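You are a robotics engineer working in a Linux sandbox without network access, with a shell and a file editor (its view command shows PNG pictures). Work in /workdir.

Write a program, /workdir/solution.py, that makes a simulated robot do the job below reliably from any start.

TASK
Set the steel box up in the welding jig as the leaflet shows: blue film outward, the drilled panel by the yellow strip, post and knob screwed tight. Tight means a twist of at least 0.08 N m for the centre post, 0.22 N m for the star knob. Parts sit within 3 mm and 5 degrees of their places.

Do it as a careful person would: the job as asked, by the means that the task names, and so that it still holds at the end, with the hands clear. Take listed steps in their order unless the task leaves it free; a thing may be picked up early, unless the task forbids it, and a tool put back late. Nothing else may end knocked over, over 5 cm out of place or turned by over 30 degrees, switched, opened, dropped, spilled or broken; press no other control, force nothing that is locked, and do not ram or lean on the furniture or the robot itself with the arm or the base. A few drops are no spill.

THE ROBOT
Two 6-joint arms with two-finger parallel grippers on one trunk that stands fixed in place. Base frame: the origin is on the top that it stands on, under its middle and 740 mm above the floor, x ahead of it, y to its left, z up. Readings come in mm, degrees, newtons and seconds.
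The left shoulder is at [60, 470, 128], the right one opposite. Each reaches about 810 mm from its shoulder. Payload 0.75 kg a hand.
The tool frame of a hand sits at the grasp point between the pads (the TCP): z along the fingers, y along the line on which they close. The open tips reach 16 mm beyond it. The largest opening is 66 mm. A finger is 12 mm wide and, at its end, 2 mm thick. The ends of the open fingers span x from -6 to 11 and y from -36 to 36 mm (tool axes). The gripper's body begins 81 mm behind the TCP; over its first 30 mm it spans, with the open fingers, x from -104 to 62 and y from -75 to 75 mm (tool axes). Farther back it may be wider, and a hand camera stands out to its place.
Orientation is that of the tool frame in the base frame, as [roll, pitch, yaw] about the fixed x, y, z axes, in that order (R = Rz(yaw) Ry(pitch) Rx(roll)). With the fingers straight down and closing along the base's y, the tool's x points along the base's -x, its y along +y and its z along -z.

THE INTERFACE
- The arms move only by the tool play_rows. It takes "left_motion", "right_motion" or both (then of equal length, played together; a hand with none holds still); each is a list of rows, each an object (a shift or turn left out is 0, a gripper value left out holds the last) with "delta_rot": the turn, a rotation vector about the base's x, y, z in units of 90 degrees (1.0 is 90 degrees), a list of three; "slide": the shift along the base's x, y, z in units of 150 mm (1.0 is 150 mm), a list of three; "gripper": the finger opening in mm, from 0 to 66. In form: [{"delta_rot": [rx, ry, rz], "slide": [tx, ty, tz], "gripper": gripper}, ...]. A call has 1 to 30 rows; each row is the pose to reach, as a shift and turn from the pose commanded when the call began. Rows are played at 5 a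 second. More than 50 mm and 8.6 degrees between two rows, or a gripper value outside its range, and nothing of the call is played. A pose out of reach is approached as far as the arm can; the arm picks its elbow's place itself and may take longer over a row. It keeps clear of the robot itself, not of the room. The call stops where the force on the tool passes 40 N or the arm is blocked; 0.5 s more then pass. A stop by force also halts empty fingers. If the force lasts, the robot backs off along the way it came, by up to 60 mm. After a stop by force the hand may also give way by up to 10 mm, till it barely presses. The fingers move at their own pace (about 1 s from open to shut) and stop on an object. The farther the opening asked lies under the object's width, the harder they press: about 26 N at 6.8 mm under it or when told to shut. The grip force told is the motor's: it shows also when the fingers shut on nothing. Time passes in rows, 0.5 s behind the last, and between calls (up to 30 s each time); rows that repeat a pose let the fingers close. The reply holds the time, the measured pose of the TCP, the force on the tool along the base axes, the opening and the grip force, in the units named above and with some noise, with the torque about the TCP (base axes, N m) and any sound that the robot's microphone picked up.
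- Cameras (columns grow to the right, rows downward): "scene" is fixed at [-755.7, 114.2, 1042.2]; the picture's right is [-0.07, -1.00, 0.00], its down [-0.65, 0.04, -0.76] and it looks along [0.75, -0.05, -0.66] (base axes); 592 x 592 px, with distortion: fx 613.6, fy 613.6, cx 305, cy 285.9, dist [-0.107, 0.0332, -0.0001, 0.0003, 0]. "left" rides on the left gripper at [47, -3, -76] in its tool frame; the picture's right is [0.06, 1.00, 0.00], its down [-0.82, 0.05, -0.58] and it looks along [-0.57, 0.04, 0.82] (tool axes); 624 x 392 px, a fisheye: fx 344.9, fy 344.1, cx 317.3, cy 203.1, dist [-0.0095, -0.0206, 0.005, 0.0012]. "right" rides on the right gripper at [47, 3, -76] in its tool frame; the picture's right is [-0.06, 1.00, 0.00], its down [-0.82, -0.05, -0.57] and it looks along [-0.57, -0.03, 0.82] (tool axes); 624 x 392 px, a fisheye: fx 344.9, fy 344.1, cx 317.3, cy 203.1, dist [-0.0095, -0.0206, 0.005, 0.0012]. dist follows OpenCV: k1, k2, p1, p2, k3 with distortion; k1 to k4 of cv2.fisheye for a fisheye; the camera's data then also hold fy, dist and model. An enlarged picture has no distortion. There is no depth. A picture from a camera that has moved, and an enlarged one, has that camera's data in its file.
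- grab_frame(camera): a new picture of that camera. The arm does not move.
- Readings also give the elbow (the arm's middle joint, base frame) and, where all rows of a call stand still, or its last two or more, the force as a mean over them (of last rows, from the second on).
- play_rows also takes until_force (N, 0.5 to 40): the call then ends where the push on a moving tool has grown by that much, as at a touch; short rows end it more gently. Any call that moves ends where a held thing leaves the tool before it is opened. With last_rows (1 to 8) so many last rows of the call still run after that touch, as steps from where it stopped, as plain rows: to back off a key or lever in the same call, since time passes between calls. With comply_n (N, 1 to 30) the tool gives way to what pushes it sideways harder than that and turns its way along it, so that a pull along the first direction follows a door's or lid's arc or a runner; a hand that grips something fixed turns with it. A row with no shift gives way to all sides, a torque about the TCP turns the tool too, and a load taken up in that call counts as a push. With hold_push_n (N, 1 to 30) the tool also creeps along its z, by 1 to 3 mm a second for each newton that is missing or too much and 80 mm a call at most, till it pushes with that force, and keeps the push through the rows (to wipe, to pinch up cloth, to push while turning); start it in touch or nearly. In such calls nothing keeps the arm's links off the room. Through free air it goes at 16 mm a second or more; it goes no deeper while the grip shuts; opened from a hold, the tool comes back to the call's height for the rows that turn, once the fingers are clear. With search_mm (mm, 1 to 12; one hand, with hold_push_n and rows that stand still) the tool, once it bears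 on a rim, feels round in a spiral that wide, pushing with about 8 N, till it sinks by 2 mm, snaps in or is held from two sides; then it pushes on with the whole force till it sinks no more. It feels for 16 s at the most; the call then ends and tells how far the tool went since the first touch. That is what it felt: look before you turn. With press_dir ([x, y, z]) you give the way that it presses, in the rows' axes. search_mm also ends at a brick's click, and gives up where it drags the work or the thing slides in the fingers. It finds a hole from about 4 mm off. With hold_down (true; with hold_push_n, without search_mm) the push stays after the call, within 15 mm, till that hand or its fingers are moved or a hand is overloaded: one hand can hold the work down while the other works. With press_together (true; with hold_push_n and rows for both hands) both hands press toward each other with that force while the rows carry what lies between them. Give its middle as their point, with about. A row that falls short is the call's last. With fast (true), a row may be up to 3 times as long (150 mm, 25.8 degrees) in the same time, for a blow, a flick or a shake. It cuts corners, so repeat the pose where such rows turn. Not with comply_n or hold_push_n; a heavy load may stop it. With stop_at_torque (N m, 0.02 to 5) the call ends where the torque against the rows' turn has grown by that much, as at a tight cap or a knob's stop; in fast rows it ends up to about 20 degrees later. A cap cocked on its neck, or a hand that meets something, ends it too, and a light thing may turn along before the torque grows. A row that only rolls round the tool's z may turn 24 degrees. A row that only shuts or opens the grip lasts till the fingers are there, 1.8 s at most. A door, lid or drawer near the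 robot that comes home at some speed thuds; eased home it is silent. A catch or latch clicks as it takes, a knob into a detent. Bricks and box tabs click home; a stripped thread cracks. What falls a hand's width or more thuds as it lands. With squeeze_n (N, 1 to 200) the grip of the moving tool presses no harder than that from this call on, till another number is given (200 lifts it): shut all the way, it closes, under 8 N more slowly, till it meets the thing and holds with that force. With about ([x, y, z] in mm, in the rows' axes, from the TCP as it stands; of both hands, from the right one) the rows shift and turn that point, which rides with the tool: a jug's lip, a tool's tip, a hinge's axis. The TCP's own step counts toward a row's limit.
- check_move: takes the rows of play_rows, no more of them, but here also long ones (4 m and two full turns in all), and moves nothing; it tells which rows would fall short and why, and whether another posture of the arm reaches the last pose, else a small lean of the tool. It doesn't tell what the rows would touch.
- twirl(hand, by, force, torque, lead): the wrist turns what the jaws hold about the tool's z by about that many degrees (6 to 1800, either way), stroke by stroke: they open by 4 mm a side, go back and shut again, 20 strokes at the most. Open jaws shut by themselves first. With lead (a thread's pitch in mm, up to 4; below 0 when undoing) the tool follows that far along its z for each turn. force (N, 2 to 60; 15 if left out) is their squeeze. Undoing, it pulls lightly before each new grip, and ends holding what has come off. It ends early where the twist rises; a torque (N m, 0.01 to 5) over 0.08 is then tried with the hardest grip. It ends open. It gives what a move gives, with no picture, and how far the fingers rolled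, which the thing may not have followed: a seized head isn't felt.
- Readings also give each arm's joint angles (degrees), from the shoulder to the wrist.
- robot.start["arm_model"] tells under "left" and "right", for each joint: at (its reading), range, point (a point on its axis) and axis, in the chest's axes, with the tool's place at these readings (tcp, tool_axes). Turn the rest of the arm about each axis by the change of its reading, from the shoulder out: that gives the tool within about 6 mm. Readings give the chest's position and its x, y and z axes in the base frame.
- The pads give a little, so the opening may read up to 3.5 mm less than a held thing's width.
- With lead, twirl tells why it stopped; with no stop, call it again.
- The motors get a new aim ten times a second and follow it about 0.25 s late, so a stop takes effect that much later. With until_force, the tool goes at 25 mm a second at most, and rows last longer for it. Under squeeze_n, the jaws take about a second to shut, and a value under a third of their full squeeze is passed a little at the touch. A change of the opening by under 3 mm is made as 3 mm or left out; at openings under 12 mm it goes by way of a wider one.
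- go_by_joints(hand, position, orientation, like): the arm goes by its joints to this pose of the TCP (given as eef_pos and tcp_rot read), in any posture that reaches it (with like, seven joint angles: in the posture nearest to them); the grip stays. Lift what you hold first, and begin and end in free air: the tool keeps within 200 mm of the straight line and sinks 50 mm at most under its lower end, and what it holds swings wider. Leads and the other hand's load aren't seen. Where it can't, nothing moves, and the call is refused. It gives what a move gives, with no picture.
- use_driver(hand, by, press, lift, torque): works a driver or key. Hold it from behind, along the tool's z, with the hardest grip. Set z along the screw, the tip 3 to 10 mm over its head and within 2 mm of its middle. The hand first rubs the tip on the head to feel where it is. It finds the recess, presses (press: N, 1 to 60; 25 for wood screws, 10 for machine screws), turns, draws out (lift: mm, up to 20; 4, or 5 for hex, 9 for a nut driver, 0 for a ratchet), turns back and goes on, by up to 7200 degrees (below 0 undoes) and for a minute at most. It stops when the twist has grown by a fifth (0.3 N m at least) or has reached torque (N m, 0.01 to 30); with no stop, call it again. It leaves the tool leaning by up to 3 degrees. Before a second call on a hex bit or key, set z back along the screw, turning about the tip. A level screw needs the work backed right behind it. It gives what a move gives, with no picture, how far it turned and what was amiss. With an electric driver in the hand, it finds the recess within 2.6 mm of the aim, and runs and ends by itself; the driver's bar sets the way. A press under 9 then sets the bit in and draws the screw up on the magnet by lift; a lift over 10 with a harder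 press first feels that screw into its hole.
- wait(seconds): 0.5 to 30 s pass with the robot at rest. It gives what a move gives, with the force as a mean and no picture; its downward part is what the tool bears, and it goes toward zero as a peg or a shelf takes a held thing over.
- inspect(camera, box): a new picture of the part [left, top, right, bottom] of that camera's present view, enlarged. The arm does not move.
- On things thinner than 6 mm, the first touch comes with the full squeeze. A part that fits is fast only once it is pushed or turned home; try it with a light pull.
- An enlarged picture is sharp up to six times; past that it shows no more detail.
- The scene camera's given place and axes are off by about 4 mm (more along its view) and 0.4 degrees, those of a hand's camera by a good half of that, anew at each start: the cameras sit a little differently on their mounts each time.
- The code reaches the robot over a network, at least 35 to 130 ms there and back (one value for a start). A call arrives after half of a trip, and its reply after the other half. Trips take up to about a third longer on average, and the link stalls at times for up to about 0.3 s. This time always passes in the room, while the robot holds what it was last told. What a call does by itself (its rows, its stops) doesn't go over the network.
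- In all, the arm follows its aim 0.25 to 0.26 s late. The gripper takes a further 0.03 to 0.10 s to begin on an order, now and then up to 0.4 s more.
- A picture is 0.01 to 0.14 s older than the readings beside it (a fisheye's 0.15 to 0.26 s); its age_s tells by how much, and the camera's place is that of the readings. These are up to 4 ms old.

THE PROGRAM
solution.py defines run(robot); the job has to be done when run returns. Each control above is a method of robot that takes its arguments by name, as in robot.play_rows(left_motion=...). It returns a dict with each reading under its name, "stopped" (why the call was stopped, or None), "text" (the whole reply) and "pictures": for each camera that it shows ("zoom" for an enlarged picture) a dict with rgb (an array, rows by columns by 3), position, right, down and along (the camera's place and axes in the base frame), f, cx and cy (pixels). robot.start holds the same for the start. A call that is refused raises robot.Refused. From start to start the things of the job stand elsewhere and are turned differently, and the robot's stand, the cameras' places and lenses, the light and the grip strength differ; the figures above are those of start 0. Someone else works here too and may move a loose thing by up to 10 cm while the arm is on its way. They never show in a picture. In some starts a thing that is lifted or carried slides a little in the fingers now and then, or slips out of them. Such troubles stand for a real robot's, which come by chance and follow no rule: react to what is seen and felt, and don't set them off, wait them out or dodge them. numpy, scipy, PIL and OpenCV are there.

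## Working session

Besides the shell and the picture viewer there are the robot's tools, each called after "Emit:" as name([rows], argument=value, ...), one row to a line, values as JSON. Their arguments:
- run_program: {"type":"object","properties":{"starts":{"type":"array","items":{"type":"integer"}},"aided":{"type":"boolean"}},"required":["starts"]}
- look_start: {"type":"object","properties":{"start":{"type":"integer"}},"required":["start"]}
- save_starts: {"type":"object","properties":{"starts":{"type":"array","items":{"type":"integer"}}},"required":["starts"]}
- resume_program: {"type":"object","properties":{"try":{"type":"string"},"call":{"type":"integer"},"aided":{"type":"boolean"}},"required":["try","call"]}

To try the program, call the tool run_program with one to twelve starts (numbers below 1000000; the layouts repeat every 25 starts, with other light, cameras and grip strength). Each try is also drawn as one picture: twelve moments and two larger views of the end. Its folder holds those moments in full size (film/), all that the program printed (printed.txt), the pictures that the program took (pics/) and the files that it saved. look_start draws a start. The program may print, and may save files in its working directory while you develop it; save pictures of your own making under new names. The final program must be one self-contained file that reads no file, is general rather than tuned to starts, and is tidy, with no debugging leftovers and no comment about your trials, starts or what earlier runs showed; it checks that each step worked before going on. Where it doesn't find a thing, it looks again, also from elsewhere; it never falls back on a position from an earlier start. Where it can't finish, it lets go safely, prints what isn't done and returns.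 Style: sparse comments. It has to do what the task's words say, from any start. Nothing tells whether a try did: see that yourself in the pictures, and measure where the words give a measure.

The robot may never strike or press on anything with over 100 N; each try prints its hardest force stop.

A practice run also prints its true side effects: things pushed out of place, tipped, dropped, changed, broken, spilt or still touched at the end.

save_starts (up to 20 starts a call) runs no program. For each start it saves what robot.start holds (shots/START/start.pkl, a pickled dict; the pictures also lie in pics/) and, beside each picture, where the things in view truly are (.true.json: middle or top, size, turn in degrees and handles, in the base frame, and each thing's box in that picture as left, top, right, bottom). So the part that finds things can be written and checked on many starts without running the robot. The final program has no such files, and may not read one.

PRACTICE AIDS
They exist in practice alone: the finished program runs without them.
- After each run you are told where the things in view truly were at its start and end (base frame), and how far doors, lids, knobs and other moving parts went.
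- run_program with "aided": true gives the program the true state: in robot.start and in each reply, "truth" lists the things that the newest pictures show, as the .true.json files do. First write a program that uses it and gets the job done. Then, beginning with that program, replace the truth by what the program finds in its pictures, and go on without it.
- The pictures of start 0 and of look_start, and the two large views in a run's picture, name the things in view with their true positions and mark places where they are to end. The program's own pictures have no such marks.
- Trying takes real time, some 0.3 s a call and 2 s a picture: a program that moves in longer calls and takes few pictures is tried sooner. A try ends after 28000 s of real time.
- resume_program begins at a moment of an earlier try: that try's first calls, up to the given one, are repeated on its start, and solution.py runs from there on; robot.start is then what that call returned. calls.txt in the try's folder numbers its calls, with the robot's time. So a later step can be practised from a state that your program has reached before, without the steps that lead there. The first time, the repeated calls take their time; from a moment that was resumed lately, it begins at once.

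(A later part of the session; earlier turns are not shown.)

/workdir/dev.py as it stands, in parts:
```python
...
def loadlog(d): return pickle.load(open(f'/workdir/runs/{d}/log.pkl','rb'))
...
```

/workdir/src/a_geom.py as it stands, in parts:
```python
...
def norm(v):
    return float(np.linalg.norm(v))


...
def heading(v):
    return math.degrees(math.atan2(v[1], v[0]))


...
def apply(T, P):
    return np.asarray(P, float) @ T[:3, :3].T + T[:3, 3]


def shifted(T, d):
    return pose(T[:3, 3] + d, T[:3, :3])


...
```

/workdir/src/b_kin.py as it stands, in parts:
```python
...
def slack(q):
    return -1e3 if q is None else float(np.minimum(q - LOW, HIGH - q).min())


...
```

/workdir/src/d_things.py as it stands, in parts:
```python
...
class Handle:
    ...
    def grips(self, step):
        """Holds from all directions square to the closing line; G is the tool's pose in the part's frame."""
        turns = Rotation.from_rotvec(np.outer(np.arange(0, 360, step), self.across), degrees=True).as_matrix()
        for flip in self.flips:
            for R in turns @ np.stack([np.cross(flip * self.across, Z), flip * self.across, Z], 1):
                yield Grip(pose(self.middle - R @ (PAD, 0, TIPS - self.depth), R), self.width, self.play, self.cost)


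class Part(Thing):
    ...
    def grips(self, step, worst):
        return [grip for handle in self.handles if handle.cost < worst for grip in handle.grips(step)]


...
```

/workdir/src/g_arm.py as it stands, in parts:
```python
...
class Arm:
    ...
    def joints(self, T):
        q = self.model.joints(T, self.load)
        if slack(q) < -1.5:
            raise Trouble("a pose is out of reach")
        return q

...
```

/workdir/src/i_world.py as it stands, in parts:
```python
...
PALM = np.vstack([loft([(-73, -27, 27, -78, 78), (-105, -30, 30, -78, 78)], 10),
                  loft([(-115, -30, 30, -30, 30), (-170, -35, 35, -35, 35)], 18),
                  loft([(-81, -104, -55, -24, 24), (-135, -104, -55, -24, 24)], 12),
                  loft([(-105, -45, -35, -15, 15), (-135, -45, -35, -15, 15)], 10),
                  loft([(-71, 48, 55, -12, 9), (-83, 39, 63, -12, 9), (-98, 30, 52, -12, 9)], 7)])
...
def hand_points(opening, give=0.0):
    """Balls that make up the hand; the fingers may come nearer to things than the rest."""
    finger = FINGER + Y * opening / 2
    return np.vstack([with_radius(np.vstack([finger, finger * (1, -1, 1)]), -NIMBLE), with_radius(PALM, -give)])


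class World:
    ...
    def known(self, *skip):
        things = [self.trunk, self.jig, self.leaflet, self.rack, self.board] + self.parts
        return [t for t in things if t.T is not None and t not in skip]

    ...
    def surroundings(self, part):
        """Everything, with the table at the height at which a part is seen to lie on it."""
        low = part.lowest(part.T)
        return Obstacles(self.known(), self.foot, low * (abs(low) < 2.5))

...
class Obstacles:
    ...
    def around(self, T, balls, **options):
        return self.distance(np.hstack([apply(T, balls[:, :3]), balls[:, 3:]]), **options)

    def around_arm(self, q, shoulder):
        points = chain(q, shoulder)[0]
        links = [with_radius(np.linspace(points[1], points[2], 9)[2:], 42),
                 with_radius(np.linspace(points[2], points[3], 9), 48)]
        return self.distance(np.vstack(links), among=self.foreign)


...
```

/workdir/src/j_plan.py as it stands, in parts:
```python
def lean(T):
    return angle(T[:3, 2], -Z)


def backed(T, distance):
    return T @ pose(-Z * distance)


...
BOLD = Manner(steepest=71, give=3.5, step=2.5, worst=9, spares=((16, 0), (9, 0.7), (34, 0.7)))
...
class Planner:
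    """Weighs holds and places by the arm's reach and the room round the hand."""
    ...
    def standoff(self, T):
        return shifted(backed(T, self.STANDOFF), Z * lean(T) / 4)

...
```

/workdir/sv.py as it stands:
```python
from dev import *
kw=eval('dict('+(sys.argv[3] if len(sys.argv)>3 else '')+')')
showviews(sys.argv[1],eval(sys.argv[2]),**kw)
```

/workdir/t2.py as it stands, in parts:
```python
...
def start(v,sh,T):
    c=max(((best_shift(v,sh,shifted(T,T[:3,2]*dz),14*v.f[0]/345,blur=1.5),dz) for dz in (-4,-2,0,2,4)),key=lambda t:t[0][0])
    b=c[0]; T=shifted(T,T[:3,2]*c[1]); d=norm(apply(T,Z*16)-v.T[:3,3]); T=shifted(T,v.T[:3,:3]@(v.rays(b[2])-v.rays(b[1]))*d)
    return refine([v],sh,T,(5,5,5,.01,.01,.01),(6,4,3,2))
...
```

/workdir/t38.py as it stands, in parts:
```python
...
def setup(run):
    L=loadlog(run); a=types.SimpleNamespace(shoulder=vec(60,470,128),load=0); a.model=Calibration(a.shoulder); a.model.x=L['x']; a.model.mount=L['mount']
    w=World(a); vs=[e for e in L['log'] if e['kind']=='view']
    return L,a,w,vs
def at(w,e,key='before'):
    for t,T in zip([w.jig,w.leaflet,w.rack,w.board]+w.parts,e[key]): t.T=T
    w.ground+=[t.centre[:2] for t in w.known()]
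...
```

```bash
cd /workdir && echo "--- 0" && sed -n '/MOUNTED washer/,$p' runs/029_start0/say.txt | grep -v "creep\| go [0-9]" | cut -c1-170 | head -60
```

```text
--- 0
736 v98 MOUNTED washer
736 v98 plan star knob(525,202,11.9 t180 y40) cost 3.7 width 40 opening 56 lean 7  [-28.8 48.7 62.8 -3.7 60.3 -154.5]
759 v99 review star knob(525,202,11.9 t180 y40) 0.81 163 [-1.0 -0.3 -0.1 -0.2 0.1 -1.0]
768 v99 at grip [-0.3 -0.6 0.3 -0.3 -0.7 0.0]
769 v99 gripped 38.50 [-0.1 -0.0 -0.2 -0.1 -0.8 -0.4]
771 v99 lifted [-1.3 0.8 -1.3 0.1 0.1 -0.2] 38.50
788 v100 in hand star knob 0.77 192 [-0.3 -0.1 -0.0 0.0 -0.0 0.3]
803 v100 plan star knob(193,8,12.1 t179 y-60) cost 5.8 width 40 opening 56 lean 34 BOLD 1.0 [-59.0 45.4 77.3 -39.6 63.7 -67.1]
   TRUTH star knob [195.0 6.0 12.0] y60 t180
822 v101 review star knob(193,8,12.1 t179 y-60) 0.86 236 [0.2 0.2 -0.0 -0.1 0.3 -0.2]
831 v101 at grip [0.4 -0.0 -0.5 -0.1 -0.2 -0.0]
832 v101 gripped 38.50 [0.1 0.2 -0.5 -0.2 -0.1 -0.1]
834 v101 lifted [-1.6 1.5 -1.1 0.2 0.2 -0.2] 38.50
848 v102 in hand star knob 0.96 154 [-0.1 0.0 0.1 0.4 -0.2 0.3]
863 v102 plan star knob(142,88,11.8 t179 y-90) cost 5.8 width 40 opening 56 lean 35 BOLD 1.0 [-61.6 40.3 87.1 -32.3 72.9 -44.3]
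   TRUTH star knob [144.0 86.0 12.0] y29 t180
879 v103 review star knob(142,88,11.8 t179 y-90) 0.85 232 [-0.1 0.1 -0.2 0.2 0.0 0.2]
886 v103 at grip [-0.0 -0.5 -0.7 -1.2 -0.1 1.0]
888 v103 gripped 38.50 [0.4 -0.1 -0.6 -1.1 -0.2 0.9]
889 v103 lifted [-0.4 0.7 -0.9 0.1 0.2 -0.2] 38.50
901 v104 in hand star knob 0.96 155 [0.1 0.3 0.2 1.6 -0.2 -0.1]
916 v104 plan star knob(141,88,12.0 t179 y-90) cost 5.8 width 40 opening 56 lean 35 BOLD 1.0 [-61.6 40.5 86.9 -32.3 73.3 -44.3]
934 v105 review star knob(141,88,12.0 t179 y-90) 0.82 225 [0.2 0.0 -0.1 0.3 0.0 -0.2]
943 v105 at grip [-0.2 0.4 -0.8 0.1 0.0 -0.0]
945 v105 gripped 38.50 [-0.3 0.8 -0.9 0.2 0.0 -0.0]
946 v105 lifted [-0.0 0.5 -0.8 -0.1 -0.1 0.0] 38.50
959 v106 in hand star knob 0.96 153 [0.1 0.1 0.1 -0.3 -0.3 0.1]
974 v106 plan star knob(141,88,11.8 t179 y-91) cost 5.7 width 40 opening 56 lean 35 BOLD 1.0 [-61.6 40.7 86.7 -32.5 73.5 -43.8]
991 v107 review star knob(141,88,11.8 t179 y-91) 0.85 230 [0.0 0.2 -0.3 0.4 -0.0 0.2]
1001 v107 at grip [-0.5 -0.2 -0.4 -0.2 -0.1 -0.1]
1002 v107 gripped 38.50 [0.6 -0.9 0.0 -0.7 -0.4 -0.1]
1004 v107 lifted [-0.4 0.3 -1.0 -0.1 -0.0 0.2] 38.50
1015 v108 in hand star knob 0.96 156 [0.6 0.2 0.5 0.3 -0.3 0.3]
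1030 v108 plan star knob(141,88,12.3 t179 y-91) cost 5.7 width 40 opening 56 lean 47 BOLD 1.0 [-57.2 25.4 121.0 -81.0 40.7 133.5]
1050 v109 review star knob(141,88,12.3 t179 y-91) 0.88 204 [0.8 0.8 0.4 -0.0 0.1 0.4]
1060 v109 at grip [-0.8 0.4 -0.7 0.3 -0.2 -0.4]
1062 v109 gripped 38.50 [-0.7 -0.0 -0.4 0.2 -0.2 -0.3]
1063 v109 lifted [0.0 0.2 -0.9 0.1 0.2 0.3] 38.50
1075 v110 in hand star knob 0.70 138 [-0.5 -0.3 0.1 -0.2 -0.2 0.5]
1091 v110 plan star knob(141,87,12.0 t179 y-120) cost 5.7 width 40 opening 56 lean 48 BOLD 1.0 [-54.6 35.1 103.8 -56.9 61.5 135.0]
   TRUTH star knob [144.0 87.0 12.0] y0 t180
1108 v111 review star knob(141,87,12.0 t179 y-120) 0.85 199 [-0.5 -0.5 0.1 -0.1 -0.3 0.2]
1116 v111 at grip [-0.1 -0.8 0.6 -0.8 -0.0 0.9]
1118 v111 gripped 38.50 [0.0 -0.7 0.5 -0.7 -0.0 0.8]
1120 v111 lifted [-0.2 1.4 -2.2 0.3 0.0 -0.1] 38.50
1131 v112 in hand star knob 0.74 147 [-0.4 -0.4 0.2 -0.6 0.1 0.5]
1147 v112 plan star knob(141,87,12.0 t180 y-105) cost 5.7 width 40 opening 56 lean 47 BOLD 1.0 [-55.2 29.7 113.3 -68.0 50.4 133.4]
   TRUTH star knob [144.0 86.0 12.0] y16 t180
1164 v113 review star knob(141,87,12.0 t180 y-105) 0.88 204 [-0.5 0.1 0.4 -0.1 -0.1 -0.8]
1172 v113 at grip [-0.5 -0.5 -0.3 -0.2 0.2 -0.2]
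1174 v113 gripped 38.50 [-0.8 0.4 -0.5 -0.1 0.2 -0.7]
1175 v113 lifted [-0.9 0.5 -0.6 -0.3 -0.1 -0.2] 38.50
1187 v114 in hand star knob 0.75 162 [-1.2 0.7 2.1 3.4 -1.3 3.4]
1203 v114 plan star knob(141,88,11.7 t179 y-120) cost 5.7 width 40 opening 56 lean 47 BOLD 1.0 [-54.6 35.2 103.5 -56.4 61.8 134.6]
   TRUTH star knob [146.0 88.0 12.0] y-1 t180
1219 v115 review star knob(141,88,11.7 t179 y-120) 0.87 202 [-2.0 -0.8 -0.1 -0.0 -0.2 1.3]
1226 v115 at grip [-0.1 -0.6 -0.2 -1.1 -0.5 0.7]
1227 v115 gripped 38.50 [-0.4 0.8 -0.0 -0.7 -0.3 0.6]
1229 v115 lifted [-0.2 0.8 -0.9 0.1 -0.1 -0.1] 38.50
1240 v116 in hand star knob 0.71 140 [-0.5 -0.6 0.2 -0.8 0.1 0.7]
```

```bash
cd /workdir && echo "--- 14" && sed -n '/MOUNTED washer/,$p' runs/029_start14/say.txt | grep -v "creep\| go [0-9]" | cut -c1-170 | head -24; echo "--- 17" && sed -n '/MOUNTED cover/,$p' runs/029_start17/say.txt | grep -v "creep\| go [0-9]" | cut -c1-170 | head -14; grep "found washer" runs/029_start17/say.txt | head -3
```

```text
--- 14
809 v102 MOUNTED washer
809 v102 plan star knob(757,290,11.8 t180 y12) cost 7.1 width 40 opening 56 lean 44  [-13.6 67.8 38.0 -6.9 30.1 6.5]
826 v103 review star knob(757,290,11.8 t180 y12) 0.87 203 [2.3 -1.4 0.1 -0.3 0.1 0.2]
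846 v103 at grip [1.2 -0.8 1.9 0.6 1.3 -0.1]
847 v103 gripped 38.50 [0.8 -3.5 2.1 0.5 1.3 -0.6]
849 v103 lifted [2.6 -0.5 3.0 -0.2 -0.7 0.0] 38.50
849 v103 TROUBLE the star knob cannot be set down as it is held
865 v103 recover 38.50 True
866 v104 in hand star knob 0.73 158 [-0.6 0.2 1.4 -0.2 -0.9 0.2]
866 v104 TROUBLE the star knob cannot be set down as it is held
882 v104 recover 38.50 True
884 v105 in hand star knob 0.73 146 [-0.1 0.0 0.1 0.1 0.2 -0.3]
884 v105 TROUBLE the star knob cannot be set down as it is held
900 v105 recover 38.50 True
901 v106 in hand star knob 0.70 138 [-0.0 0.0 0.0 -0.1 0.0 0.0]
901 v106 TROUBLE the star knob cannot be set down as it is held
917 v106 recover 38.50 True
918 v107 in hand star knob 0.71 142 [-0.1 -0.2 -0.1 -0.3 -0.1 -0.1]
918 v107 TROUBLE the star knob cannot be set down as it is held
934 v107 recover 38.50 True
935 v108 in hand star knob 0.71 141 [0.1 0.2 0.0 0.1 0.0 0.1]
935 v108 TROUBLE the star knob cannot be set down as it is held
952 v108 recover 38.50 True
953 v109 in hand star knob 0.72 144 [-0.0 -0.1 -0.1 -0.2 0.0 -0.1]
--- 17
737 v94 MOUNTED cover
737 v94 TROUBLE the washer cannot be taken where it lies
737 v94 recover 33.90 False
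782 v97 found washer(777,225,4.4 t0 y-0)
782 v97 TROUBLE the washer cannot be taken where it lies
782 v97 recover 65.90 False
826 v100 found washer(777,226,4.4 t0 y0)
826 v100 TROUBLE the washer cannot be taken where it lies
826 v100 recover 65.90 False
869 v103 found washer(777,226,4.4 t0 y0)
869 v103 TROUBLE the washer cannot be taken where it lies
869 v103 recover 65.90 False
913 v106 found washer(777,225,4.4 t0 y-0)
913 v106 TROUBLE the washer cannot be taken where it lies
56 v17 found washer(776,225,4.4 t0 y0)
782 v97 found washer(777,225,4.4 t0 y-0)
826 v100 found washer(777,226,4.4 t0 y0)
```

```bash
cd /workdir && python3 - <<'EOF'
import pickle
s=pickle.load(open('shots/17/start.pkl','rb')); print(s['arm_model']['left']['range'], s['arm_model']['left']['at'])
from t38 import *
L,a,w,vs=setup('029_start17'); print(L['x'][:27].round(2))
e=vs[98]; at(w,e); P=Planner(a,w); P.manner=BOLD; part=w.washer
for t in w.known(): 
    if norm(t.centre-part.centre)<420: print(t.name,t.centre,heading(t.T[:3,0]))
ob=w.surroundings(part); print(ob.table)
rows=[]
for g in part.handles[4].grips(2.5):
  for S in part.spins:
    T=part.T@S@g.G
    if 52<lean(T)<66 and abs(heading(T[:3,2])+19)<40 and apply(T,PALM)[:,2].min()>0:
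        way=[T, backed(T, 12), backed(T, 25), P.standoff(T), shifted(T,Z*25)]
        qs=[a.model.joints(U,0) for U in way]
        print('%.0f %.0f'%(lean(T),heading(T[:3,2])),np.round([slack(q) for q in qs],1),qs[0],'palm %.1f'%apply(T,PALM)[:,2].min(),'room %.1f'%min(ob.around(U,hand_points(46,3.5)) for U in way[:4]), qs[0] is not None and '%.0f'%ob.around_arm(qs[0],a.shoulder))
EOF
sed -n '/809 v102 plan/,/lifted/p' runs/029_start14/say.txt | cut -c1-150
```

```text
[[-175.0, 175.0], [-104.0, 70.0], [0.0, 0.0], [2.0, 178.0], [-175.0, 175.0], [-105.0, 126.0], [-175.0, 175.0]] [28.84, -14.85, 0.0, 82.76, -0.02, 113.11, 28.77]
[ 0.01  0.09  0.01 -0.08 -0.15  0.   -0.03 -0.02 -0.01 -0.12 -0.05 -0.64  0.03  0.48 -0.    0.02  0.   -1.57  0.    0.01 -0.    0.02 -0.16 -0.    0.76  0.59 -0.29]
809 v102 plan star knob(757,290,11.8 t180 y12) cost 7.1 width 40 opening 56 lean 44  [-13.6 67.8 38.0 -6.9 30.1 6.5]
809 v102 go 1
826 v103 review star knob(757,290,11.8 t180 y12) 0.87 203 [2.3 -1.4 0.1 -0.3 0.1 0.2]
839 v103 creep -0.30 6.87 [1.8 0.2 2.3 0.7 0.5 0.4]
840 v103 creep 1.10 9.23 [2.6 -0.7 2.0 0.6 0.6 0.4]
846 v103 at grip [1.2 -0.8 1.9 0.6 1.3 -0.1]
847 v103 gripped 38.50 [0.8 -3.5 2.1 0.5 1.3 -0.6]
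849 v103 lifted [2.6 -0.5 3.0 -0.2 -0.7 0.0] 38.50Traceback (most recent call last):
  File "<stdin>", line 7, in <module>
  File "/workdir/src/d_things.py", line 19, in centre
    return apply(self.T, self.middle)
  File "/workdir/src/a_geom.py", line 68, in apply
    return np.asarray(P, float) @ T[:3, :3].T + T[:3, 3]
                                  ~^^^^^^^^
TypeError: 'NoneType' object is not subscriptable
```

```bash
cd /workdir && cat > t41.py <<'EOF'
from t38 import *
L,a,w,vs=setup('029_start17')
e=vs[94]; at(w,e); P=Planner(a,w); P.manner=BOLD; part=w.washer
for t in w.known(): 
    if norm(t.centre-part.centre)<420: print(t.name,t.centre,heading(t.T[:3,0]))
ob=w.surroundings(part); print(ob.table)
rows=[]
for g in part.handles[4].grips(2.5):
  for S in part.spins:
    T=part.T@S@g.G
    if 52<lean(T)<66 and abs(heading(T[:3,2])+19)<40 and apply(T,PALM)[:,2].min()>0:
        way=[T, backed(T, 12), backed(T, 25), P.standoff(T), shifted(T,Z*25)]
        qs=[a.model.joints(U,0) for U in way]
        print('%.0f %.0f'%(lean(T),heading(T[:3,2])),np.round([slack(q) for q in qs],1),qs[0],'palm %.1f'%apply(T,PALM)[:,2].min(),'room %.1f'%min(ob.around(U,hand_points(46,3.5)) for U in way[:4]), qs[0] is not None and '%.0f'%ob.around_arm(qs[0],a.shoulder))
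L=loadlog('029_start14')
for e in L['log']:
    if e['kind']=='move' and 826<e['t']<850: print('%.1f'%e['t'],e['q'],'err',e['q']-e['goal'],'bias',e['bias'][:5],'tip',apply(e['T'],Z*16),'F',np.round(e['F'],0))
EOF
python3 t41.py
```

```text
leaflet [513.52  47.98 131.  ] -135.58058928402366
panel rack [463.04 451.01  13.7 ] 58.841301200625736
peg board [608.53 366.74   4.53] 52.91335913337349
slotted block [374.77 311.98  30.6 ] -44.61227482957049
washer [775.84 225.12   4.36] 0.00012341481191168637
star knob [514.39 246.95  11.85] 26.1860513329889
-0.04551017639777877
60 -0 [ 4.8  8.5 12.  16.4  7.2] [-24.77  76.47  29.29  54.83  26.08 -62.35] palm 3.8 room -7.6 -12
60 15 [-1000.  -1000.      0.9     9.8 -1000. ] None palm 3.8 room -22.4 False
60 -45 [ 0.1  4.6  8.5 16.   2.4] [-11.18  81.16  19.76 -53.33  36.24  68.02] palm 3.8 room 7.4 40
60 -30 [ 7.7  7.5  6.6  6.4 10.1] [-15.44  73.54  35.23 -47.03  16.79  55.46] palm 3.8 room 3.7 40
60 -15 [ 2.4  0.4 -1.3 -2.2  4.7] [-20.2   72.43  37.51  25.18  10.37 -25.05] palm 3.8 room 1.8 14
58 -0 [ 3.8  7.9 11.6 17.9  6.1] [-24.57  77.4   25.83  46.38  28.84 -53.87] palm 8.8 room -7.4 -11
58 15 [-1000.  -1000.     -3.1     9.  -1000. ] None palm 8.8 room -22.4 False
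58 -45 [-2.2  3.6  7.8 15.5 -2.8] [-11.44  82.87  14.75 -46.33  39.29  60.82] palm 8.8 room 8.1 40
58 -30 [ 7.  10.3  9.   8.4  9.3] [-15.57  74.25  32.2  -36.42  20.09  44.85] palm 8.8 room 3.2 40
58 -15 [6.8 4.6 2.7 1.5 9.3] [-20.15  73.08  34.59  17.28  14.81 -17.14] palm 8.8 room 2.0 15
55 -0 [ 2.4  6.9 10.8 18.3  3.7] [-24.36  78.84  21.43  39.07  32.48 -46.46] palm 13.5 room -7.5 -10
55 15 [-1000.  -1000.  -1000.      6.8 -1000. ] None palm 13.5 room -22.4 False
55 -45 [  -11.6     2.1     6.8    14.7 -1000. ] [-11.72  86.79   5.36 -38.95  44.52  52.7 ] palm 13.5 room 8.1 40
55 -30 [ 5.9  9.8 12.4 11.5  8.1] [-15.7   75.32  28.53 -28.62  24.15  37.03] palm 13.5 room 1.9 40
55 -15 [7.2 9.3 7.2 5.9 9.4] [-20.11  74.05  31.09  12.84  19.65 -12.69] palm 13.5 room 1.7 15
53 -0 [-1.7  5.4  9.7 17.4 -3.2] [-24.14  81.16  15.3   32.7   37.25 -39.87] palm 17.9 room -7.6 -10
53 15 [-1000. -1000. -1000.     1. -1000.] None palm 17.9 room -22.2 False
53 -45 [-1000.     -4.4     5.2    13.6 -1000. ] None palm 17.9 room 8.2 False
53 -30 [ 4.4  8.6 12.5 15.3  6. ] [-15.83  76.86  23.95 -22.79  28.91  31.15] palm 17.8 room 1.8 40
53 -15 [ 5.8  9.9 12.1 10.8  7.8] [-20.06  75.45  26.81  10.02  24.91  -9.85] palm 17.8 room 1.8 15
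829.2 [-13.01  61.94  46.47  -9.4   27.85   8.83] err [ 0.13 -0.28  0.67 -0.66  0.11  0.21] bias [ 0.   -0.06  0.04  0.1  -0.26] tip [743.97 297.06  22.67] F [-8.  2.  0.]
830.5 [-13.    61.95  47.46 -10.92  25.44  10.45] err [ 0.11 -0.31  1.09 -0.85 -0.85  0.7 ] bias [ 0.   -0.06  0.04  0.1  -0.26] tip [745.9  295.61  21.69] F [ 0. -0.  1.]
831.7 [-13.01  61.89  47.88 -10.22  24.64  10.41] err [ 0.09 -0.16  0.52  0.56 -0.27 -0.19] bias [ 0.   -0.12  0.04 -0.32 -0.59] tip [746.49 296.97  21.09] F [ 6. -1.  0.]
832.9 [-13.01  61.87  48.14 -11.54  24.2   11.51] err [ 0.09 -0.12  0.35 -0.61 -0.01  0.77] bias [ 0.   -0.12  0.04 -0.04 -0.68] tip [746.31 295.26  20.94] F [ 5. -1. -0.]
833.9 [-13.01  62.53  46.2   -8.81  27.8    8.74] err [ 0.15 -0.15  1.03 -0.12 -0.1   0.2 ] bias [ 0.   -0.12  0.04 -0.35 -0.66] tip [744.33 298.16  17.31] F [-7.  3.  1.]
835.1 [-13.02  62.57  46.44  -9.61  26.35   9.18] err [ 0.08 -0.07  0.34  0.46  0.01 -0.56] bias [ 0.   -0.12  0.04 -0.35 -0.66] tip [746.92 296.73  19.06] F [ 5. -1.  0.]
836.4 [-13.01  62.51  46.09  -9.55  27.48   9.19] err [ 0.09 -0.13  0.48  0.21  0.16 -0.35] bias [ 0.   -0.12  0.04 -0.12 -0.63] tip [745.5  296.66  19.5 ] F [-1.  1. -2.]
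837.6 [-13.06  62.51  46.05 -10.29  26.98  10.15] err [ 0.05 -0.09  0.06 -0.26  0.41  0.37] bias [ 0.   -0.12  0.19 -0.01 -0.51] tip [746.68 294.86  21.22] F [ 1.  0. -1.]
838.8 [-13.03  65.07  43.   -10.62  27.2   10.3 ] err [ 0.08 -0.03  0.37 -0.59 -0.06  0.38] bias [ 0.   -0.12  0.19 -0.14 -0.3 ] tip [754.01 292.83  12.24] F [-7.  2.  1.]
840.0 [-13.04  67.23  40.11 -10.32  27.81  10.04] err [ 0.06 -0.31  0.8   0.04 -0.16 -0.15] bias [ 0.   -0.12  0.19 -0.14 -0.3 ] tip [759.92 291.46   5.54] F [-9.  2.  2.]
841.2 [-13.06  67.17  40.81 -10.87  26.08  10.51] err [ 0.05 -0.16  0.8  -0.32 -0.91  0.31] bias [ 0.   -0.12  0.19 -0.14 -0.3 ] tip [761.6  290.99   5.69] F [ 6. -1.  2.]
842.2 [-13.23  67.6   38.81  -8.07  29.69   7.94] err [ 0.07 -0.58  1.39 -0.16 -0.41  0.32] bias [ 0.   -0.12  0.19 -0.31 -0.65] tip [759.48 292.27   5.32] F [-10.   2.   1.]
843.5 [-13.22  67.53  39.38  -8.7   28.41   8.29] err [ 0.08 -0.17  0.66 -0.05 -0.29  0.02] bias [ 0.   -0.12  0.19 -0.31 -0.65] tip [760.6  291.58   5.39] F [ 5. -1.  0.]
844.7 [-13.24  67.36  40.08  -8.68  27.18   8.48] err [ 0.05 -0.27  0.8   0.36 -0.5  -0.17] bias [ 0.   -0.12  0.19 -0.33 -0.71] tip [761.33 291.66   5.45] F [ 5. -1.  0.]
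845.9 [-13.21  67.21  40.5   -9.11  26.61   8.7 ] err [ 0.08 -0.24  0.52  0.06 -0.   -0.09] bias [ 0.   -0.12  0.19 -0.15 -0.86] tip [761.37 291.62   5.62] F [ 6. -1.  0.]
847.3 [-13.09  67.19  40.54  -8.43  26.64   7.9 ] err [ 0.21 -0.27  0.56  0.73  0.03 -0.89] bias [ 0.   -0.12  0.19 -0.12 -0.8 ] tip [761.78 294.31   5.42] F [ 2. -0.  0.]
848.9 [-13.11  65.    40.1   -7.47  29.94   6.91] err [-0.03 -0.14  0.5   0.22  0.33 -0.17] bias [ 0.   -0.12  0.19 -0.12 -0.8 ] tip [759.2  294.85  27.31] F [ 0.  1. -4.]
```

```bash
cd /workdir && sed -n '/plan cover/,/TIGHT star/p' runs/029_start5/say.txt | grep -v "creep\| go [0-9]\|rolled\|opened\|wrench\|anchor" | cut -c1-160 | head -120
```

```text
676 v85 plan cover(233,-120,15.1 t1 y165) cost 3.2 width 24 opening 40 lean 15  [-70.4 61.1 37.5 -14.3 68.2 -138.9]
684 v86 review cover(233,-120,15.1 t1 y165) 0.81 182 [0.2 0.4 -4.6 -0.9 -0.1 0.1]
696 v86 at grip [-0.0 -0.7 -1.0 -0.1 -0.2 0.2]
698 v86 gripped 23.70 [-0.4 -0.4 -1.1 -0.1 -0.1 -0.1]
700 v86 lifted [-1.3 1.5 -0.9 0.4 0.2 -0.3] 23.70
705 v87 in hand cover 0.80 195 [-0.7 -0.4 0.5 0.1 1.2 0.1]
712 v88 in hand cover 0.77 173 [-0.1 0.2 -0.2 0.1 -0.7 -0.2]
712 v88 at gate 42 0 0 [-0.2 0.2 -0.0 0.4 0.2 -0.1]
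725 v89 in hand cover 0.76 158 [0.2 -0.4 -0.1 -0.3 -0.4 0.1]
729 v89 at gate 8 0 0 [-0.1 0.0 -1.1 -0.2 0.2 -0.0]
740 v90 in hand cover 0.80 178 [0.1 0.7 0.1 0.5 4.0 -0.2]
740 v90 landed 2.10 [-0.2 0.8 1.7 4.1 0.1 0.5]
740 v90 TROUBLE the cover does not go home
743 v90 recover 23.70 True
746 v91 in hand cover 0.75 186 [-0.1 0.0 -0.0 -0.0 -0.0 -0.1]
749 v92 in hand cover 0.74 183 [0.1 -0.1 0.1 0.0 0.1 -0.1]
756 v93 in hand cover 0.75 187 [-0.1 0.0 -0.0 -0.0 -0.0 0.0]
759 v93 at gate 42 0 0 [0.1 0.3 -1.3 -0.4 -0.4 0.2]
764 v94 in hand cover 0.77 177 [-0.0 -0.1 -0.0 0.1 -0.0 0.1]
769 v94 at gate 8 0 0 [0.1 0.2 -0.7 -0.0 0.0 -0.2]
781 v95 in hand cover 0.78 166 [-0.8 0.3 0.3 0.3 4.4 -0.5]
781 v95 landed 1.60 [0.4 0.7 1.6 4.3 0.2 0.9]
781 v95 TROUBLE the cover does not go home
784 v95 recover 23.70 True
787 v96 in hand cover 0.68 168 [-0.6 0.2 -0.1 0.2 0.1 -0.2]
820 v97 in hand cover 0.79 195 [0.5 -0.4 -0.0 -0.4 -0.3 0.2]
831 v97 plan cover(193,9,12.5 t1 y120) cost 2.5 width 24 opening 40 lean 7  [-70.6 40.5 74.7 -12.3 62.2 -108.6]
   TRUTH top cover [183.0 0.0 15.0] y119 t0
836 v98 review cover(193,9,12.5 t1 y120) 0.83 208 [-0.7 -0.0 -0.3 -0.5 1.0 0.1]
848 v98 at grip [-0.0 -0.0 1.0 -1.1 -0.8 0.3]
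849 v98 gripped 23.00 [-0.7 0.6 0.7 -1.0 -0.6 0.1]
851 v98 lifted [-1.1 1.7 -0.9 0.3 0.2 -0.5] 23.00
855 v99 in hand cover 0.71 168 [0.3 0.1 -0.0 0.5 -0.0 0.1]
859 v100 in hand cover 0.72 169 [-0.0 -0.0 -0.1 -0.0 -0.1 0.0]
859 v100 at gate 42 0 0 [-0.3 0.2 0.2 -0.3 -0.5 0.1]
870 v101 in hand cover 0.81 174 [0.0 -0.0 0.0 -0.0 0.0 0.0]
870 v101 at gate 8 0 0 [-0.2 -0.1 0.1 -0.5 -0.6 0.2]
883 v102 in hand cover 0.77 151 [-0.6 -0.3 0.1 -0.5 3.4 0.3]
883 v102 landed 1.70 [-0.1 0.3 2.4 3.9 0.4 0.1]
883 v102 TROUBLE the cover does not go home
886 v102 recover 23.00 True
888 v103 in hand cover 0.76 178 [-0.1 0.1 -0.0 -0.1 -0.0 -0.2]
891 v104 in hand cover 0.71 168 [-0.1 -0.0 0.0 0.1 -0.0 -0.1]
899 v105 in hand cover 0.72 171 [0.1 0.1 0.1 0.0 0.0 0.1]
903 v105 at gate 42 0 0 [-0.0 -0.1 -1.2 -0.4 -0.4 0.2]
914 v106 in hand cover 0.76 168 [-0.1 -0.2 -0.0 -0.0 -0.1 0.1]
924 v106 at gate 8 0 0 [-1.0 1.0 -0.6 -0.5 -0.4 0.2]
933 v107 in hand cover 0.75 141 [-0.5 -0.0 0.0 -0.2 2.6 0.1]
933 v107 landed 0.90 [-0.2 -0.5 1.3 2.4 0.4 0.3]
   TRUTH top cover [315.0 250.0 98.0] y46 t0
939 v109 afar 0.91 1226 [2.0 0.3 -3.2 0.4 0.1 0.0]
939 v109 check cover 0.84 546 [-0.4 -1.2 -0.7 0.4 -0.1 0.7] loose 0.83 519 [-0.4 -1.2 -0.9 0.5 -0.1 0.7]
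939 v109 MOUNTED cover
939 v109 TROUBLE the washer cannot be taken where it lies
939 v109 recover 33.90 False
995 v118 found washer(673,489,4.4 t0 y-0)
995 v118 plan washer(673,489,4.4 t0 y-0) cost 3.4 width 30 opening 46 lean 15  [3.6 60.0 42.8 -10.0 62.7 -155.7]
1011 v119 review washer(673,489,4.4 t0 y-0) 0.71 77 [0.8 -0.1 0.1 0.0 0.0 0.0]
1021 v119 at grip [0.2 -0.4 -0.9 0.6 0.8 0.0]
1022 v119 gripped 27.80 [0.4 -0.4 -1.1 0.6 0.7 0.0]
1024 v119 lifted [-0.8 -0.9 0.7 -0.2 -0.1 -0.0] 27.80
1028 v120 in hand washer 0.86 79 [2.5 -0.0 1.8 0.2 1.5 0.1]
1036 v121 in hand washer 0.85 78 [0.0 0.1 0.0 0.2 0.0 0.0]
1036 v121 at gate 20 0 0 [0.3 0.2 -1.0 0.0 -0.4 0.1]
1049 v121 landed 1.00 [1.0 0.8 1.0 -0.3 -0.3 -0.7]
   TRUTH thrust washer [314.0 251.0 118.0] y-106 t0
1054 v122 check washer 0.94 90 [0.2 0.5 0.5 -0.0 0.0 0.0] loose 0.91 87 [0.3 0.6 2.3 0.3 0.1 0.0]
1054 v122 MOUNTED washer
1054 v122 plan star knob(673,305,11.8 t0 y50) cost 2.4 width 40 opening 56 lean 22  [-11.4 60.8 41.3 -17.4 58.2 -143.0]
1061 v123 review star knob(673,305,11.8 t0 y50) 0.91 102 [2.6 -0.4 -6.7 5.9 -1.9 -60.6]
1061 v123 review peg board(555,400,4.6 t0 y36) 0.94 127 [-1.3 1.2 -2.8 0.9 0.2 -0.1]
1061 v123 plan star knob(675,305,5.1 t6 y-10) cost 4.6 width 40 opening 56 lean 18  [-13.2 62.6 37.9 -10.4 60.7 -146.2]
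1068 v124 review star knob(675,305,5.1 t6 y-10) 0.89 108 [4.2 -2.7 -0.2 -8.4 -12.4 0.6]
1068 v124 review peg board(553,401,1.8 t0 y35) 0.93 133 [-0.1 1.7 -1.7 1.2 -0.1 -0.2]
1068 v124 plan star knob(676,304,4.4 t11 y-10) cost 4.8 width 40 opening 56 lean 18  [-13.0 63.4 36.5 -11.3 61.8 -146.4]
1074 v125 review star knob(676,304,4.4 t11 y-10) 0.80 114 [-3.7 -3.0 3.7 0.1 14.4 60.8]
1074 v125 review peg board(552,402,0.1 t0 y35) 0.92 134 [5.2 0.6 -0.6 1.3 -0.2 -0.1]
1074 v125 plan star knob(674,303,7.6 t10 y50) cost 3.8 width 40 opening 56 lean 18  [-16.6 63.0 36.8 -0.3 61.6 144.3]
1089 v126 review star knob(674,303,7.6 t10 y50) 0.90 126 [0.2 3.3 0.4 9.3 -0.5 -0.1]
1089 v126 review peg board(556,405,-0.6 t0 y35) 0.83 76 [-2.2 0.1 -1.5 0.6 0.1 0.1]
1089 v126 plan star knob(673,304,7.7 t10 y50) cost 4.1 width 33 opening 49 lean 21  [-14.1 61.2 40.7 -8.5 56.2 0.9]
1099 v127 review star knob(673,304,7.7 t10 y50) 0.78 136 [2.9 -2.1 -0.3 -4.6 -6.4 0.3]
1099 v127 plan star knob(675,304,7.0 t2 y50) cost 2.9 width 40 opening 56 lean 22  [-10.9 63.1 37.6 -18.9 61.1 -142.0]
1109 v128 review star knob(675,304,7.0 t2 y50) 0.92 107 [1.5 0.1 -2.0 -0.3 -5.7 0.8]
1109 v128 review peg board(554,404,-2.0 t0 y35) 0.90 122 [1.2 0.7 -0.5 1.0 -0.1 -0.1]
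1109 v128 plan star knob(675,305,4.9 t4 y50) cost 4.5 width 40 opening 56 lean 15  [-13.9 66.8 29.3 -8.1 68.5 -149.1]
1116 v129 review star knob(675,305,4.9 t4 y50) 0.88 115 [1.5 -1.6 -0.4 -4.9 -6.3 -60.2]
1116 v129 review peg board(555,405,-2.5 t0 y35) 0.91 146 [-0.0 0.3 1.4 1.5 -0.2 -0.1]
1116 v129 plan star knob(676,305,4.5 t10 y-10) cost 5.1 width 33 opening 49 lean 24  [-16.6 59.7 44.7 1.4 51.4 -5.1]
1126 v130 review star knob(676,305,4.5 t10 y-10) 0.79 138 [-2.1 -1.9 2.9 -4.1 10.0 -0.5]
1126 v130 TROUBLE the star knob is not where it was seen
1126 v130 recover 49.90 False
1131 v130 plan star knob(675,304,7.1 t2 y-11) cost 2.9 width 40 opening 56 lean 22  [-10.8 62.7 38.6 -19.5 60.1 -141.1]
1140 v131 review star knob(675,304,7.1 t2 y-11) 0.99 117 [0.3 1.7 -2.3 5.1 -1.5 0.8]
1140 v131 review peg board(554,406,-1.1 t0 y35) 0.94 122 [1.1 -1.0 -0.8 1.0 -0.1 0.2]
1140 v131 plan star knob(675,305,4.7 t4 y-10) cost 4.6 width 40 opening 56 lean 21  [-12.6 60.9 42.0 -13.2 56.4 -144.6]
1146 v132 review star knob(675,305,4.7 t4 y-10) 0.89 98 [1.5 2.2 0.9 4.2 -4.5 0.6]
1146 v132 review peg board(556,405,-1.9 t0 y35) 0.94 124 [-0.1 0.3 0.6 1.2 -0.3 -0.1]
1162 v133 review star knob(676,306,5.7 t9 y-10) 0.87 148 [-3.1 -3.3 1.7 -8.8 7.0 -1.3]
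1162 v133 plan star knob(674,304,6.8 t2 y-11) cost 3.0 width 40 opening 56 lean 21  [-11.0 63.3 37.2 -18.5 61.8 -142.1]
1172 v134 review star knob(674,304,6.8 t2 y-11) 0.85 116 [4.8 0.4 -0.8 -3.9 -10.6 59.7]
1172 v134 review peg board(556,406,-1.3 t0 y35) 0.91 122 [0.8 -0.3 -0.2 1.1 -0.2 0.1]
1172 v134 plan star knob(677,304,5.7 t9 y50) cost 3.9 width 33 opening 49 lean 23  [-16.0 60.0 43.8 -1.4 52.1 -2.8]
1183 v135 review star knob(677,304,5.7 t9 y50) 0.77 134 [-1.9 2.7 1.7 7.5 6.9 0.4]
1183 v135 plan star knob(675,304,7.0 t2 y50) cost 2.9 width 40 opening 56 lean 22  [-10.8 62.9 38.3 -19.2 60.5 -141.8]
1193 v136 review star knob(675,304,7.0 t2 y50) 0.90 111 [0.7 -3.2 -0.6 -5.7 -7.8 -59.4]
1193 v136 review peg board(557,406,-1.4 t0 y35) 0.93 121 [-1.0 0.3 -0.6 1.0 -0.1 0.0]
1193 v136 plan star knob(676,303,6.2 t9 y-10) cost 2.9 width 40 opening 56 lean 23  [-11.9 60.5 43.3 -16.2 54.8 -143.1]
1200 v137 review star knob(676,303,6.2 t9 y-10) 0.90 112 [-0.5 3.6 -0.6 8.0 0.6 0.6]
1200 v137 review peg board(555,406,-2.1 t0 y35) 0.94 121 [-0.1 0.4 -0.6 1.1 -0.1 0.0]
1200 v137 plan star knob(676,305,5.3 t9 y-9) cost 6.1 width 33 opening 42 lean 23 BOLD 1.0 [-17.7 61.8 40.1 5.2 56.4 -8.4]
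1215 v138 review star knob(676,305,5.3 t9 y-9) 0.85 140 [-2.5 -2.2 2.0 -6.8 8.3 -1.8]
1215 v138 TROUBLE the star knob is not where it was seen
1215 v138 recover 42.90 False
1219 v138 plan star knob(675,304,6.9 t2 y-11) cost 2.9 width 40 opening 56 lean 22  [-10.8 62.8 38.5 -19.0 60.2 -141.6]
1227 v139 review star knob(675,304,6.9 t2 y-11) 0.88 112 [2.7 -0.4 -1.0 -4.0 -8.5 60.0]
1227 v139 review peg board(555,406,-2.7 t0 y35) 0.88 120 [-1.2 1.0 -1.4 0.8 -0.0 0.0]
1227 v139 plan star knob(676,304,5.7 t8 y50) cost 3.5 width 40 opening 56 lean 22  [-12.5 60.5 43.0 -13.7 55.0 -144.0]
1234 v140 review star knob(676,304,5.7 t8 y50) 0.82 90 [3.2 2.0 0.3 5.0 -6.5 0.2]
1234 v140 review peg board(554,406,-4.1 t0 y35) 0.95 126 [-0.1 -0.4 1.6 1.3 -0.3 -0.2]
```

```bash
cd /workdir && python3 sv.py 029_start5 "[89,90,102,109]" "size=624,cols=2" && python3 - <<'EOF'
from dev import *
for r in ('029_start5','029_start11','029_start0','029_start3','029_start14'):
    L=loadlog(r); print(r,L['x'].round(2),L['mount'])
EOF
grep learn runs/029_start5/say.txt | awk '{printf "%s/%s ", $4,$5}'; grep found runs/029_start5/say.txt | head -12
```

```text
029_start5 [ 0.43 -0.12 -0.01  0.02 -0.26 -0.   -0.06  0.11  0.02 -0.21  0.04  4.23  0.13 -0.1   0.03 -0.06 -0.   -3.59  0.    0.06  0.02  0.05 -0.47 -0.    1.15  0.24  0.27 -0.   -0.   -0.02  4.65  3.43  1.41] [ 0.46  1.18 -0.04]
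029_start11 [ 0.28  0.64 -0.    0.22 -0.6  -0.   -0.03 -0.25  0.79 -0.04 -0.28  1.1   0.02 -5.35  0.01  0.13 -0.04  2.02  0.    0.02 -0.01  0.15 -0.46  0.    1.26  0.59  0.5  -0.01 -0.23  0.01 16.55 -3.7   0.78] [-2.64 -0.85 -2.6 ]
029_start0 [ 0.07  0.47 -0.    0.03 -0.4  -0.   -0.08 -0.09  0.07 -0.15 -0.    0.57 -0.04  1.35  0.   -0.11  0.01 -2.3   0.    0.   -0.01  0.08  0.01 -0.    0.86  0.44  0.3  -0.13 -0.14 -0.01  0.25  0.57  0.23] [ 1.67  5.75 -3.46]
029_start3 [-0.07 -0.07  0.   -0.   -0.06  0.   -0.03  0.21  0.06  0.01 -0.02 -0.46 -0.06  0.6  -0.   -0.    0.    1.21  0.    0.01  0.01 -0.1  -0.14 -0.    1.04  0.45 -0.21 -0.15  0.09  0.01  1.1  -1.68 -0.24] [-1.6   0.4   0.06]
029_start14 [ 0.14 -0.26 -0.   -0.03  0.21 -0.    0.02 -0.07  0.   -0.09 -0.2   0.49  0.09 -0.45  0.   -0.01 -0.    1.9   0.    0.01 -0.01  0.13 -0.08 -0.    0.76  0.43 -0.02  0.05  0.    0.01  8.38  2.92 -0.17] [-0.39  0.51  2.14]
0.85/667 0.89/740 0.89/767 0.85/850 0.87/707 0.86/785 0.83/818 0.89/968 0.87/255 0.00/0 0.00/0 0.86/257 0.00/0 0.88/477 0.00/0 0.91/308 57 v17 found peg board(555,401,5.0 t0 y35)
57 v17 found slotted block(-13,144,14.2 t1 y59)
57 v17 found slotted block(203,414,12.6 t0 y93)
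57 v17 found slotted block(311,44,8.2 t9 y-149)
57 v17 found slotted block(124,100,16.3 t6 y7)
57 v17 found purge ring(507,362,18.3 t0 y0)
57 v17 found cover(233,-120,15.1 t1 y165)
57 v17 found washer(-371,570,7.9 t34 y-5)
57 v17 found star knob(673,305,11.8 t0 y50)
995 v118 found washer(673,489,4.4 t0 y-0)
```

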